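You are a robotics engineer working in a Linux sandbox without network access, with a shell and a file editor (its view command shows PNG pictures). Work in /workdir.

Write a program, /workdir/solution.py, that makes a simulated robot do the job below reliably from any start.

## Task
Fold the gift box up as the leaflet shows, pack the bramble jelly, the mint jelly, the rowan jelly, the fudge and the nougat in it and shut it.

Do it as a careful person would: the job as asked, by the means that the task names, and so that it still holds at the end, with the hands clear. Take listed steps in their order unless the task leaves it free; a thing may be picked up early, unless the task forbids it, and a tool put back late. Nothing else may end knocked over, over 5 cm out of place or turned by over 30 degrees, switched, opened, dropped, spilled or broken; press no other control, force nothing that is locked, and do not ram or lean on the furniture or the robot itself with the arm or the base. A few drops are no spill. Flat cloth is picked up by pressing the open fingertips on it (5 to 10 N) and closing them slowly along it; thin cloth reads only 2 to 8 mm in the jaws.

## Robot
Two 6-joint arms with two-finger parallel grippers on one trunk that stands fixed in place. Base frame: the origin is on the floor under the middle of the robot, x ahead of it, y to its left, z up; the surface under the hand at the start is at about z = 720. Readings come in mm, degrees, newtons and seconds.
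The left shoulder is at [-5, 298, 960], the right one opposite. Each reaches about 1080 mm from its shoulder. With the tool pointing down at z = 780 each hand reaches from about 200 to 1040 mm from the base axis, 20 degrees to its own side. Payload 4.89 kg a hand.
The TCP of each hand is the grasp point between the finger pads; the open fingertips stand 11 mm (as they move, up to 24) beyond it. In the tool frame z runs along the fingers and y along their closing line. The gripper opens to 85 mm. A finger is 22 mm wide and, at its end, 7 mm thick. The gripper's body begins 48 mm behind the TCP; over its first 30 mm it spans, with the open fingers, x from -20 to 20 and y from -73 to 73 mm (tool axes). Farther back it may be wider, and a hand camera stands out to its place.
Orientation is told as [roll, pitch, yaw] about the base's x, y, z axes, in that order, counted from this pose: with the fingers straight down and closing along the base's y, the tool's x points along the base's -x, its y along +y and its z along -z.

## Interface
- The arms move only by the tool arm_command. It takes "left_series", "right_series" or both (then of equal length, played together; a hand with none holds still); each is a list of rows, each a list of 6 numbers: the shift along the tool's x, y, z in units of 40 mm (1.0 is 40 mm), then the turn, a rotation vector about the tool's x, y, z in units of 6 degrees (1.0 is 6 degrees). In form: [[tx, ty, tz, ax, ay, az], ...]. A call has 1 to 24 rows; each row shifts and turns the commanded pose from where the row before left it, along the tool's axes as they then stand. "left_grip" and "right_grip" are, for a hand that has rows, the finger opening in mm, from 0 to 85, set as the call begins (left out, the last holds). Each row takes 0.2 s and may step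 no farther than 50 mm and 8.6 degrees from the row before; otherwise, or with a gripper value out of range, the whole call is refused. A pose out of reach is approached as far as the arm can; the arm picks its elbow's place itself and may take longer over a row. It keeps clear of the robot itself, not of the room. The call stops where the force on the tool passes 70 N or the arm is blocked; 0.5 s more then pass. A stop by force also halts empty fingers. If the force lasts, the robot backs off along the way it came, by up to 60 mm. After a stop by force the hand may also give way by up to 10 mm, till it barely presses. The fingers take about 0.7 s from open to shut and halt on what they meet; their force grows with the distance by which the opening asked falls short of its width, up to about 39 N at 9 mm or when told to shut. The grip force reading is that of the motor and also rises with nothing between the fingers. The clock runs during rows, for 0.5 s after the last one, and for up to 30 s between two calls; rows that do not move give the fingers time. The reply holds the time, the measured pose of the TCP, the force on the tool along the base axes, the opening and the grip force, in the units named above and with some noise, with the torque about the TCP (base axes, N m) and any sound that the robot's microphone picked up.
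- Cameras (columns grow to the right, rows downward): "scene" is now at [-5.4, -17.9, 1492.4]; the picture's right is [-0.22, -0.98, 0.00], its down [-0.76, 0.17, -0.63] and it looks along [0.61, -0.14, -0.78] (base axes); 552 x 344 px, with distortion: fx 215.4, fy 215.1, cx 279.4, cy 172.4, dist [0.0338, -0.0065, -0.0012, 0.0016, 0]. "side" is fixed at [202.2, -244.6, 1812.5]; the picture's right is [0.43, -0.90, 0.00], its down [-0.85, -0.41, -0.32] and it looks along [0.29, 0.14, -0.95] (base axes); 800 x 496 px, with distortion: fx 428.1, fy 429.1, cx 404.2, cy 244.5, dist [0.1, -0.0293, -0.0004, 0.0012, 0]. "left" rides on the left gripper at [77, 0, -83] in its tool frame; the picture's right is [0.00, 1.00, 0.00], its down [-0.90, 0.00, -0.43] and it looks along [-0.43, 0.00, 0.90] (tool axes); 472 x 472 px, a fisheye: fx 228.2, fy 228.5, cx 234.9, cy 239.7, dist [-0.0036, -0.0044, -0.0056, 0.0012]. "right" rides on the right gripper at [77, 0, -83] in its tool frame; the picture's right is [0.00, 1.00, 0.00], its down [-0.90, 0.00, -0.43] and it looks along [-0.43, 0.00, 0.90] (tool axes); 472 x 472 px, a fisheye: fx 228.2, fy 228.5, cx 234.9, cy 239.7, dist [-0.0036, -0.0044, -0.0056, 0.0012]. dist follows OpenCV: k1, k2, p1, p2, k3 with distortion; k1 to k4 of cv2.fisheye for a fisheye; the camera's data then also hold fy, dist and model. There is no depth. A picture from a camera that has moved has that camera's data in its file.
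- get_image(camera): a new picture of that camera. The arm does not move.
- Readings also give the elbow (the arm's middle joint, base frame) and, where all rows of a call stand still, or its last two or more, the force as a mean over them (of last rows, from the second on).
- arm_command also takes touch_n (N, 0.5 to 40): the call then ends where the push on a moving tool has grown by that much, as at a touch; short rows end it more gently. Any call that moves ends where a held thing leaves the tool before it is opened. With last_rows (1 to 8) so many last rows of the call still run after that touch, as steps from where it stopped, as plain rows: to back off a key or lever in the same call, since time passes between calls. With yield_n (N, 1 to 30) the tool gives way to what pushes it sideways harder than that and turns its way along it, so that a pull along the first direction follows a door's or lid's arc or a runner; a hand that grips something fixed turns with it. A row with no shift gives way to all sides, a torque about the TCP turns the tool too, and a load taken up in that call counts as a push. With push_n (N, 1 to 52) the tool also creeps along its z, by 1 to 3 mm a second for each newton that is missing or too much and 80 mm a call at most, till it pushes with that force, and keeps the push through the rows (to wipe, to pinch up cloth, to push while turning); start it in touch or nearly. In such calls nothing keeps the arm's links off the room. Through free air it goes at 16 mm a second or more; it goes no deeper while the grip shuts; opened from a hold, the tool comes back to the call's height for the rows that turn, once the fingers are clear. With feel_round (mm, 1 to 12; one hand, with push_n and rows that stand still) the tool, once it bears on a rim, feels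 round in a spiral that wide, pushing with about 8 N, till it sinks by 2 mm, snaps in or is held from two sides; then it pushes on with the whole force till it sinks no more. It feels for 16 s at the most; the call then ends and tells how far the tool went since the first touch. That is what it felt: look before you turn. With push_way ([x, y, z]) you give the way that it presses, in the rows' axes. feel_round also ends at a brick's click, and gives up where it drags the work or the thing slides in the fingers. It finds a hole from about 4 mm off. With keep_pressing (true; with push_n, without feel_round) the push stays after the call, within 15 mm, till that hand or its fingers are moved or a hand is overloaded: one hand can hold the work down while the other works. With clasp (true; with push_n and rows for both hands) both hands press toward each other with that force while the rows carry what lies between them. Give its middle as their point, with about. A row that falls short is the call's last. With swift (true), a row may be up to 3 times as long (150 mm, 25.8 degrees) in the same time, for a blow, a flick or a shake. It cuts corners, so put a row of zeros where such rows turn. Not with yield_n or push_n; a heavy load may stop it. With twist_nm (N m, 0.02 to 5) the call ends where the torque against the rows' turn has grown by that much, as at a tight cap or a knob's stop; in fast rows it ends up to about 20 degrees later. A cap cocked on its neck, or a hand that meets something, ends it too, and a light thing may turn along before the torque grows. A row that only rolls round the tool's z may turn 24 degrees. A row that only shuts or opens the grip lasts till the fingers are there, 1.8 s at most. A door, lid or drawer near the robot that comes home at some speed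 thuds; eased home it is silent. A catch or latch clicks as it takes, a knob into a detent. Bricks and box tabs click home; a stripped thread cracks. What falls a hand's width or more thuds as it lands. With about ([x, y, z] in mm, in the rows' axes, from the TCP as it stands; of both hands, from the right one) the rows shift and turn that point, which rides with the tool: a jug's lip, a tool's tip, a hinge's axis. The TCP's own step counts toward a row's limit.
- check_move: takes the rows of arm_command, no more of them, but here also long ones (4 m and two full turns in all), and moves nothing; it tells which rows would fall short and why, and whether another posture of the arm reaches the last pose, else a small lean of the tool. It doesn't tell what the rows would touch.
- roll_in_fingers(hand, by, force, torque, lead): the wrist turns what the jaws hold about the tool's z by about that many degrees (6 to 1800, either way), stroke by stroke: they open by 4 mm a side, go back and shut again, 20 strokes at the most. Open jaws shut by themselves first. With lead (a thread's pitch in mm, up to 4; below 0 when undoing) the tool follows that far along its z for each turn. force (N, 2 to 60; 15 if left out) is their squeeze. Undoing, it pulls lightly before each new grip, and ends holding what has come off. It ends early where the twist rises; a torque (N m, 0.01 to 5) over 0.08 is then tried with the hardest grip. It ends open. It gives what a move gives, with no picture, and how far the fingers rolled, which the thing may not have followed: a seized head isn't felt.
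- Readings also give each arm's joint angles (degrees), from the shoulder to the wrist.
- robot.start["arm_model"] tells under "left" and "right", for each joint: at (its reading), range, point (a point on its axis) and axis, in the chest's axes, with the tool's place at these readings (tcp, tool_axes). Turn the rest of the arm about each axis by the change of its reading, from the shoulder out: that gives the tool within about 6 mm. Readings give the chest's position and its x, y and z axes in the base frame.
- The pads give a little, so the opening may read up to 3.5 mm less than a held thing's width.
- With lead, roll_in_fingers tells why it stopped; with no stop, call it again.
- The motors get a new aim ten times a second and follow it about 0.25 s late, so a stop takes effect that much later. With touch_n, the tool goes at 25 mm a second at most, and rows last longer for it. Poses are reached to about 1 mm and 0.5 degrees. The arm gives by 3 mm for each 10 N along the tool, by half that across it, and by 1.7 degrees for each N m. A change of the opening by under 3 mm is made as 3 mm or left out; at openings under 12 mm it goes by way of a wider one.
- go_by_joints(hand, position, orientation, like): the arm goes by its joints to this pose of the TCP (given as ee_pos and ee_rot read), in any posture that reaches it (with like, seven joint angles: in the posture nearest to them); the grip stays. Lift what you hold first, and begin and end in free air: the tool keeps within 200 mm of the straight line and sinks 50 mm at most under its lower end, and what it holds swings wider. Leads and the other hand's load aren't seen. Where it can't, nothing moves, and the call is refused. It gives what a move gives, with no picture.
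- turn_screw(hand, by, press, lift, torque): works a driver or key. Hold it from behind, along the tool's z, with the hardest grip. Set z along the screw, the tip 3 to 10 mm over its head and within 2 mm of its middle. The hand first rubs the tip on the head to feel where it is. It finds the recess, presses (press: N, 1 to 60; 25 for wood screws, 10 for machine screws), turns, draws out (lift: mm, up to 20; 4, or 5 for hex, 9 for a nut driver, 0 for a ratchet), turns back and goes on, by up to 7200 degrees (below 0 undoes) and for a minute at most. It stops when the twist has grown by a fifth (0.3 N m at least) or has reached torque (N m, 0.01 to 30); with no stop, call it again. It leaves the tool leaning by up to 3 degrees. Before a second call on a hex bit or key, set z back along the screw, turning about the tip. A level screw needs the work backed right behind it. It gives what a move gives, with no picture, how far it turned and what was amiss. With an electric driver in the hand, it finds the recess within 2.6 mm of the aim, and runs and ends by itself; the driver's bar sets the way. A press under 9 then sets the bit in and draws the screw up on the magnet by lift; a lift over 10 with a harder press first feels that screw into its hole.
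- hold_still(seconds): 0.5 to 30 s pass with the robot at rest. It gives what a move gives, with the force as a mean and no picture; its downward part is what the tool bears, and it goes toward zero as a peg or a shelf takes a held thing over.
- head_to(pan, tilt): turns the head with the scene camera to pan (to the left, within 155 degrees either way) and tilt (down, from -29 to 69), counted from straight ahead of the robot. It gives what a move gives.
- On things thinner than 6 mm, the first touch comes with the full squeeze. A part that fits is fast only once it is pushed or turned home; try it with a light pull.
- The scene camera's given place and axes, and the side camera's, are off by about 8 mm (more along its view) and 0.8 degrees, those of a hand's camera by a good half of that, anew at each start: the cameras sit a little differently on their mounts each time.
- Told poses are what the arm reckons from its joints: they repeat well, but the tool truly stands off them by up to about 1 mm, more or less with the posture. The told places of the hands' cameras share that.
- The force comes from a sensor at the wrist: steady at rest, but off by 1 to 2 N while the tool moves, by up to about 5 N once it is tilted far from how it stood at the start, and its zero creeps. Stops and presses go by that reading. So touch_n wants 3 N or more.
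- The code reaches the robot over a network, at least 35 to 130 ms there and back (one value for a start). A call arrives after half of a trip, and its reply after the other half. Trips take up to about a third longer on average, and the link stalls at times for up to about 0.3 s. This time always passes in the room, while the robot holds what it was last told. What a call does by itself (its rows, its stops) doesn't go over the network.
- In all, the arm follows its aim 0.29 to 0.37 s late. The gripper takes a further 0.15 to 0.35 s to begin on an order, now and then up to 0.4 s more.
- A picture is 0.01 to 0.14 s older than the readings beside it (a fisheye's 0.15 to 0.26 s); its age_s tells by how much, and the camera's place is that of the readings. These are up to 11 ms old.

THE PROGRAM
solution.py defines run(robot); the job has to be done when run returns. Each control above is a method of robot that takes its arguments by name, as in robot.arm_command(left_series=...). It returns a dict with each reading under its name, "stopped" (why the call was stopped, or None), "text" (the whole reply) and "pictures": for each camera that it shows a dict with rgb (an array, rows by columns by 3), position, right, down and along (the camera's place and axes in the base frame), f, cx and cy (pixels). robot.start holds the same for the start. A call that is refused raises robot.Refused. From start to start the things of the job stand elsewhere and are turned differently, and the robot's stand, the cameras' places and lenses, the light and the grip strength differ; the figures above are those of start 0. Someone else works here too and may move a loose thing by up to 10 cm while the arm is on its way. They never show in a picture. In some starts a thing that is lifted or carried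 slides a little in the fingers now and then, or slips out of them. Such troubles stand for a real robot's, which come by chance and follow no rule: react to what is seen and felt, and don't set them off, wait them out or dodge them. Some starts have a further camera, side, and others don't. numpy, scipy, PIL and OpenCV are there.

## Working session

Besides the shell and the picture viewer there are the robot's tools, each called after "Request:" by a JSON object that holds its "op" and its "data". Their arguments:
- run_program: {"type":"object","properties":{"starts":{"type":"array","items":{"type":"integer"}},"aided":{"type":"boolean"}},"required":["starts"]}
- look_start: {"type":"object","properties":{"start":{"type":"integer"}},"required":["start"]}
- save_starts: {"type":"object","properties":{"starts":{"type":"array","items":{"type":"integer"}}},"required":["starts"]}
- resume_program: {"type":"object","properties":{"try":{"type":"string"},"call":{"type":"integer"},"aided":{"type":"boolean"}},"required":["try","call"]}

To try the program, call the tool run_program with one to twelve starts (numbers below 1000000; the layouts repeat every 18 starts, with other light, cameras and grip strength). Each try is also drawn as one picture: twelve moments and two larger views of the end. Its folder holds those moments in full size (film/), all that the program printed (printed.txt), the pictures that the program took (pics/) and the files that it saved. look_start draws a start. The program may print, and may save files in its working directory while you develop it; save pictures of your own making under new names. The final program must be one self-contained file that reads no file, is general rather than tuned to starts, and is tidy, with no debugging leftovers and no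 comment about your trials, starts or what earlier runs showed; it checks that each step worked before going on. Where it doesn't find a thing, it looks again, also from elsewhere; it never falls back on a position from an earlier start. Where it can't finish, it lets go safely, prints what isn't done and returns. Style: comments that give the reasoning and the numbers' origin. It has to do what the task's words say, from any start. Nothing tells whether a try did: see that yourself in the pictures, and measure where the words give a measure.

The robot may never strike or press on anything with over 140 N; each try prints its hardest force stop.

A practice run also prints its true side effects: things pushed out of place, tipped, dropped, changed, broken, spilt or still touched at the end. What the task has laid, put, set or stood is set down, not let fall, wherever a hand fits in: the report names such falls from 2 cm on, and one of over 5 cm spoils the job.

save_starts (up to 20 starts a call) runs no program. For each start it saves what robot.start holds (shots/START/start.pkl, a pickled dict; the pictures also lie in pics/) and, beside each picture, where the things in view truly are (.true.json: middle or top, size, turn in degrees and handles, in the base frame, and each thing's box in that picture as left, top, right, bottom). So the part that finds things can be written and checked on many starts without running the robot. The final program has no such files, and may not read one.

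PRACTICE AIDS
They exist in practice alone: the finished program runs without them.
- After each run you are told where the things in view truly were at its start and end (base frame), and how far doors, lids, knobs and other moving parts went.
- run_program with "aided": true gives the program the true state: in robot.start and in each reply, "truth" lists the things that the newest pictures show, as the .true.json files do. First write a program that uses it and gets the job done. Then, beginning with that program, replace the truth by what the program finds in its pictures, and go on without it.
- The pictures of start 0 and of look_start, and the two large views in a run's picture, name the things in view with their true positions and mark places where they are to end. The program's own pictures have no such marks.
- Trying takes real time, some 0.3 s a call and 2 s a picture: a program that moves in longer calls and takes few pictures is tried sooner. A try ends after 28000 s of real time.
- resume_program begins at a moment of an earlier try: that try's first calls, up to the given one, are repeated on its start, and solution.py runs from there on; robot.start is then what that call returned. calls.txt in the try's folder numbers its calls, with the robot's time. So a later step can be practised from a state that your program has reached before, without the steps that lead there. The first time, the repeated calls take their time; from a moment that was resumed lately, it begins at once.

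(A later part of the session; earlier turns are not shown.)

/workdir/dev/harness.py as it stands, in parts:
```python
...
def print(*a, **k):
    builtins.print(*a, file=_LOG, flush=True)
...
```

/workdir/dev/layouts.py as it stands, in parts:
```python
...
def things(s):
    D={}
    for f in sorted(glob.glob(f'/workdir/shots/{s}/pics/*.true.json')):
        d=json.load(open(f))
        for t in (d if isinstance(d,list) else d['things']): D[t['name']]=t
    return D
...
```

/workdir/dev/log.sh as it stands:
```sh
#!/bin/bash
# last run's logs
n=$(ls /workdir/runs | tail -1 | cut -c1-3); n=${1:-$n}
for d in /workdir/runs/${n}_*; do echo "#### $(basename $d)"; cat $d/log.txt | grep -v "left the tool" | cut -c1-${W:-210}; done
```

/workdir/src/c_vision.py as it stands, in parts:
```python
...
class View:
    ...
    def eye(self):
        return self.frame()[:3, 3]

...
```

View /workdir/pics/a.png

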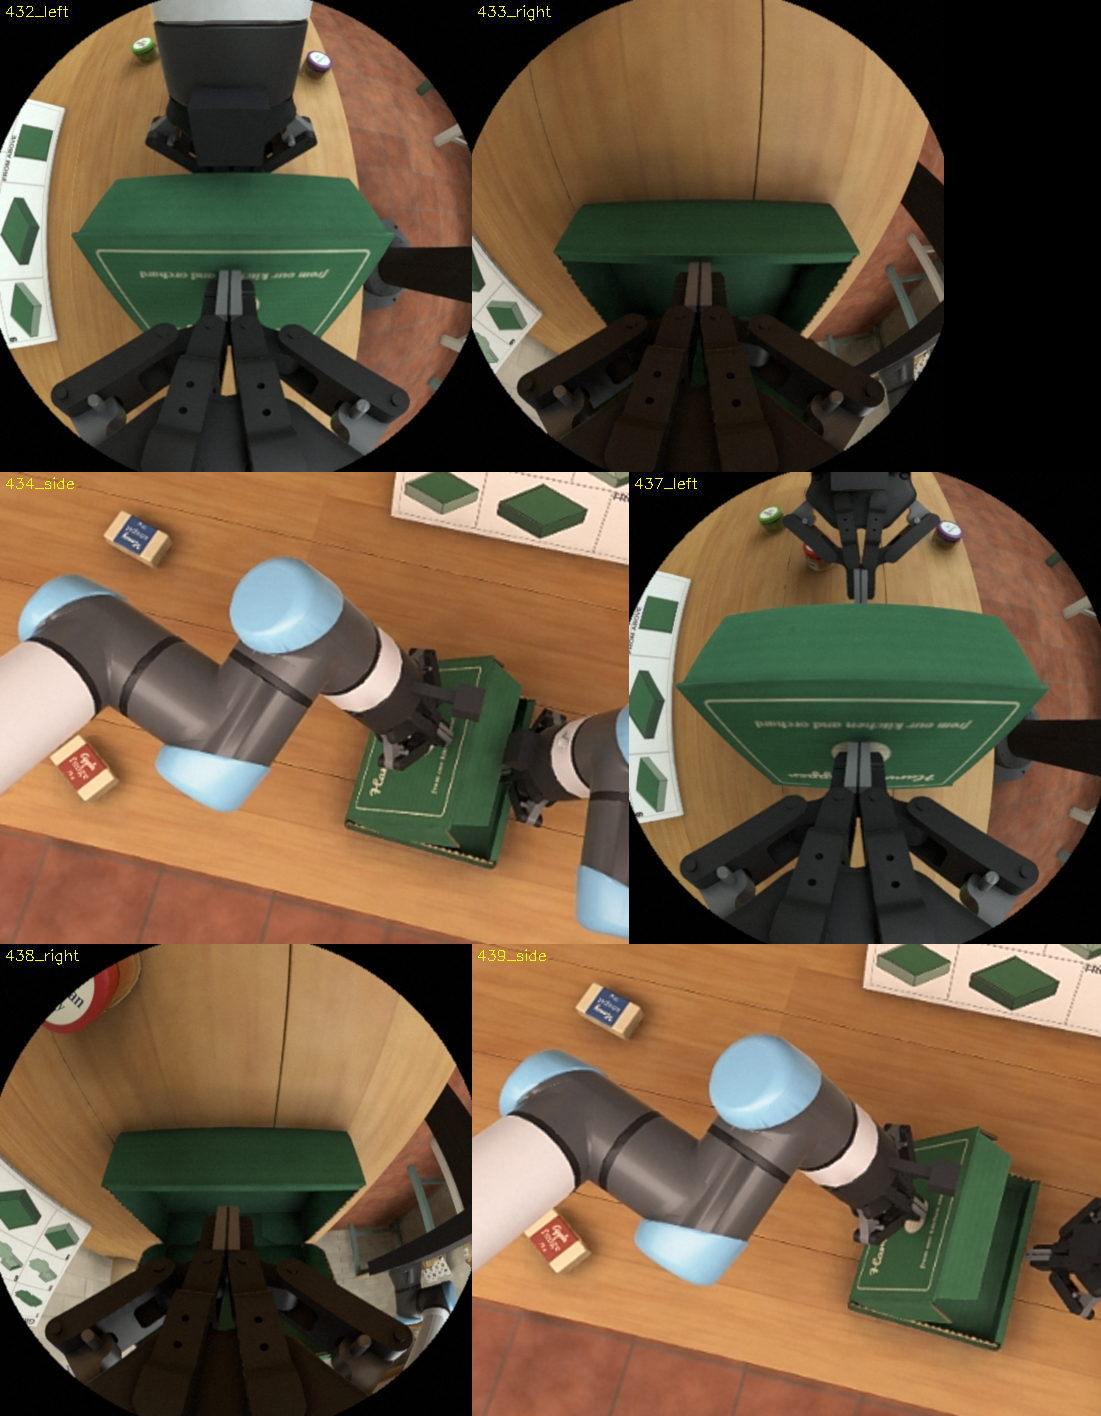

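```bash
cd /workdir && cat dev/e11.py dev/x3.py; grep -n "LW\|RW" runs/026*/log.txt | cut -c1-200 | tail -12; dev/log.sh 044 | tail -12
```

```text
def run(robot):
    b = Bot(robot)
    b.go(right=shifted(b.cmd['right'],[0,0,80]))
    B = box_frame(truth(b,('right',)))
    b.go(left=tip(B,[-100,330,150],R0), right=tip(B,[0,100,150],R0))
    RR = rot([1,0,0], 25) @ R0
    press(b,'right',tip(B,[0,175,3+1.5],RR),25)
    fold2(b,'left',Pair(frame(B,-91.6,240,180),44),41,150)
    B = box_frame(truth(b,('right','side')))
    fold2(b,'left',Pair(frame(B,91.6,240,0),44,False),41,150)
    B = box_frame(truth(b,('right','side')))
    fold2(b,'left',Pair(frame(B,0,300.8,90),50),42,155)
    unpress(b,'right',120); b.go(left=tip(B,[0,330,150],R0), right=tip(B,[0,100,150],R0)); truth(b,('left','right','side'))
def run(robot):
    arms, scene = restore(robot); f = Folder(arms, scene); cams=('left','side','scene')
    TT(arms, 'start', cams)
    fin = Tips(f.frame(0, LID_Y, 90), 0, False)
    arms.go('left', fin((230,230)), fin((60,200)), fin((60,110)), grip=0)
    arms.go('left', *[fin(80*heading(a)+(0,3), face=0) for a in range(55,-1,-5)]); TT(arms,'flat',cams)
    arms.go('left', *[fin(80*heading(a)+(0,3), face=0) for a in range(0,60,10)]); TT(arms,'released',cams)
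    arms.go('left', *[fin(80*heading(a)+(0,3), face=0) for a in range(55,-1,-5)]); arms.wait(15); TT(arms,'flat',cams)
    arms.go('left', *[fin(80*heading(a)+(0,3), face=0) for a in range(0,60,10)]); TT(arms,'released',cams)
    arms.wait(10); TT(arms,'later',cams)
8:   TRUTH LS=89.1 RS=89.1 LBE=82.4 RBE=81.9 LW=144.3 RW=0.1 [([715.0, -85.0, 722.0], -3.0, 0)]
11:   TRUTH LS=89.1 RS=89.1 LBE=82.4 RBE=81.9 LW=85.8 RW=0.1 [([715.0, -85.0, 722.0], -3.0, 0)]
12:   TRUTH LS=89.1 RS=89.1 LBE=82.4 RBE=81.9 LW=85.8 RW=0.1 [([715.0, -85.0, 722.0], -3.0, 0)]
18:   TRUTH LS=89.1 RS=89.1 LBE=82.4 RBE=81.9 LW=85.8 RW=143.8 [([714.0, -84.0, 722.0], -2.0, 0)]
21:   TRUTH LS=89.1 RS=89.1 LBE=82.4 RBE=81.9 LW=85.8 RW=85.8 [([714.0, -84.0, 722.0], -2.0, 0)]
22:   TRUTH LS=89.1 RS=89.1 LBE=82.4 RBE=81.9 LW=85.8 RW=85.8 [([714.0, -84.0, 722.0], -2.0, 0)]
28:   TRUTH LS=89.1 RS=89.1 LBE=82.4 RBE=81.9 LW=85.8 RW=85.8 FL=154.0 [([716.0, -87.0, 722.0], -2.0, 0)]
31:   TRUTH LS=89.1 RS=89.0 LBE=82.4 RBE=81.9 LW=85.8 RW=85.8 FL=92.1 [([716.0, -87.0, 722.0], -2.0, 0)]
32:   TRUTH LS=89.1 RS=89.0 LBE=82.4 RBE=81.9 LW=85.8 RW=85.8 FL=92.1 [([716.0, -87.0, 722.0], -2.0, 0)]
#### 044_start13
[316] t=613 wings_and_flap:1013>fold_panel:831 0.66 box 708.0 -86.2 719.6 -2.6 (err 1.0 0.8 0.4) LS=89/90 RS=88/90 LFE=90 RFE=90 LBE=90/90 RBE=90/90 FW=86 WT=87 IW=92 LW=80/81
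[332] t=654 wings_and_flap:1013>fold_panel:831 0.78 box 706.6 -84.8 719.6 -1.7 (err 1.6 1.2 0.3) LS=89/90 RS=89/90 LFE=90 RFE=90 LBE=90/90 RBE=90/90 FW=86 WT=87 IW=92 LW=80/81 RW=77/79
[348] t=696 wings_and_flap:1015>fold_panel:831 0.70 box 707.7 -87.0 719.6 -1.5 (err 1.7 1.0 0.5) LS=89/90 RS=89/90 LFE=90 RFE=90 LBE=90/90 RBE=90/90 FW=86 WT=87 IW=92 LW=80/81 RW=77/79 FL=81/79
[353] t=704 overview:773 0.67 box 707.6 -88.2 719.6 -1.5 (err 1.6 -0.2 0.5) LS=90 RS=90 LFE=90/90 RFE=90 LBE=91/90 RBE=90 FW=86/90 WT=87/94 IW=92/85 LW=80/80 RW=76/79 FL=79/79
== checkpoint pack call 353 t=704
   [359] shut_lid:1022>swing_lid_up:976>get_under:790>lower:596 stopped in row 7 (left hand): the force on the tool changed by as much as was asked; the commanded pose now lies on the row's line, as far along a
TROUBLE a hand met something on its way down
   TT[362]  LS=89.7 RS=89.7 FW=89.5 WT=94.4 IW=84.8 LW=80.5 RW=78.7 FL=78.7 lF[0.6 0.2 2.5] rF[-0.8  0.8 24.5]
```

```bash
cd /workdir && python3 - <<'E'
import sys; sys.path.insert(0,'dev')
from layouts import *
N=['bramble jelly','mint jelly','rowan jelly','fudge','nougat']
D=things(13); print({k:(v.get('size'),) for k,v in D.items() if not k.startswith('gift')})
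for s in range(18):
    D=things(s); b=D['gift box']; P=np.array([D[n]['centre'][:2] for n in N if n in D])
    d=np.linalg.norm(P[:,None]-P,axis=2)+np.eye(len(P))*999
    print(s,'box',b['centre'][:2],b['yaw'],'mind %.0f'%d.min(),' '.join(f"{n[:3]}({D[n]['centre'][0]:.0f},{D[n]['centre'][1]:.0f})r{np.hypot(D[n]['centre'][0]-60,abs(D[n]['centre'][1])-420):.0f}" for n in N if n in D), '|', ' '.join(f"{k[:6]}({t['centre'][0]:.0f},{t['centre'][1]:.0f})" for k,t in D.items() if not k.startswith('gift') and k not in N and 'centre' in t))
E
```

```text
{'bramble jelly': ([43.0, 43.0, 42.0],), 'mint jelly': ([43.0, 43.0, 42.0],), 'rowan jelly': ([43.0, 43.0, 42.0],), 'fudge': ([70.0, 42.0, 24.0],), 'nougat': ([70.0, 42.0, 24.0],)}
0 box [659.0, -186.0] -24.0 mind 118 bra(562,-589)r530 min(779,-501)r724 row(479,-495)r426 fud(589,305)r541 nou(477,268)r444 | 
1 box [795.0, -130.0] -174.0 mind 127 bra(562,-370)r504 min(577,-502)r523 row(699,-539)r650 fud(791,158)r777 nou(629,179)r618 | 
2 box [683.0, 30.0] -25.0 mind 105 bra(578,-177)r572 min(781,-275)r735 row(686,-231)r654 fud(645,425)r585 nou(960,438)r900 | 
3 box [715.0, -112.0] 4.0 mind 107 bra(668,-356)r611 min(856,-330)r801 row(767,-396)r707 fud(610,391)r551 nou(587,277)r546 | 
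4 box [756.0, 79.0] 28.0 mind 86 bra(683,-218)r655 min(634,-147)r636 row(956,-177)r928 fud(807,467)r748 nou(1008,534)r955 | 
5 box [651.0, -85.0] -16.0 mind 126 bra(534,-313)r486 min(660,-321)r608 row(729,-427)r669 fud(750,505)r695 nou(727,339)r672 | 
6 box [799.0, -60.0] -8.0 mind 108 bra(639,-256)r602 min(701,-352)r645 row(740,-453)r681 fud(775,403)r715 nou(899,429)r839 | 
7 box [748.0, -156.0] 24.0 mind 83 bra(621,-339)r567 min(781,-437)r721 row(851,-392)r791 fud(779,364)r721 nou(898,295)r847 | 
8 box [681.0, -118.0] 4.0 mind 148 bra(603,-516)r551 min(887,-340)r831 row(692,-398)r632 fud(920,266)r874 nou(756,344)r700 | 
9 box [770.0, 81.0] 5.0 mind 124 bra(736,-249)r697 min(776,-421)r716 row(974,-219)r936 fud(724,503)r669 nou(847,489)r790 | 
10 box [667.0, -80.0] 27.0 mind 153 bra(592,-433)r532 min(729,-502)r674 row(513,-271)r477 fud(655,289)r609 nou(887,341)r831 | 
11 box [630.0, -29.0] 32.0 mind 185 bra(634,-435)r574 min(882,-152)r865 row(786,-329)r732 fud(788,468)r730 nou(582,486)r526 | leafle(928,161)
12 box [661.0, -46.0] 3.0 mind 93 bra(672,-350)r616 min(580,-340)r526 row(832,-399)r772 fud(610,478)r553 nou(743,338)r688 | 
13 box [712.0, -84.0] -2.0 mind 141 bra(566,-392)r507 min(852,-454)r793 row(759,-348)r703 fud(606,310)r557 nou(900,342)r844 | 
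14 box [723.0, -99.0] 17.0 mind 77 bra(765,-501)r710 min(804,-330)r749 row(877,-355)r820 fud(664,337)r610 nou(984,331)r928 | 
15 box [742.0, -20.0] 16.0 mind 140 bra(941,-154)r920 min(648,-323)r596 row(728,-438)r668 fud(994,289)r943 nou(671,501)r616 | 
16 box [675.0, 70.0] -175.0 mind 82 bra(528,-218)r510 min(620,-542)r573 row(684,-491)r628 fud(635,408)r575 nou(532,277)r493 | 
17 box [714.0, -151.0] -12.0 mind 122 bra(889,-393)r829 min(605,-444)r546 row(723,-415)r663 fud(658,392)r599 nou(901,219)r865 | 
```

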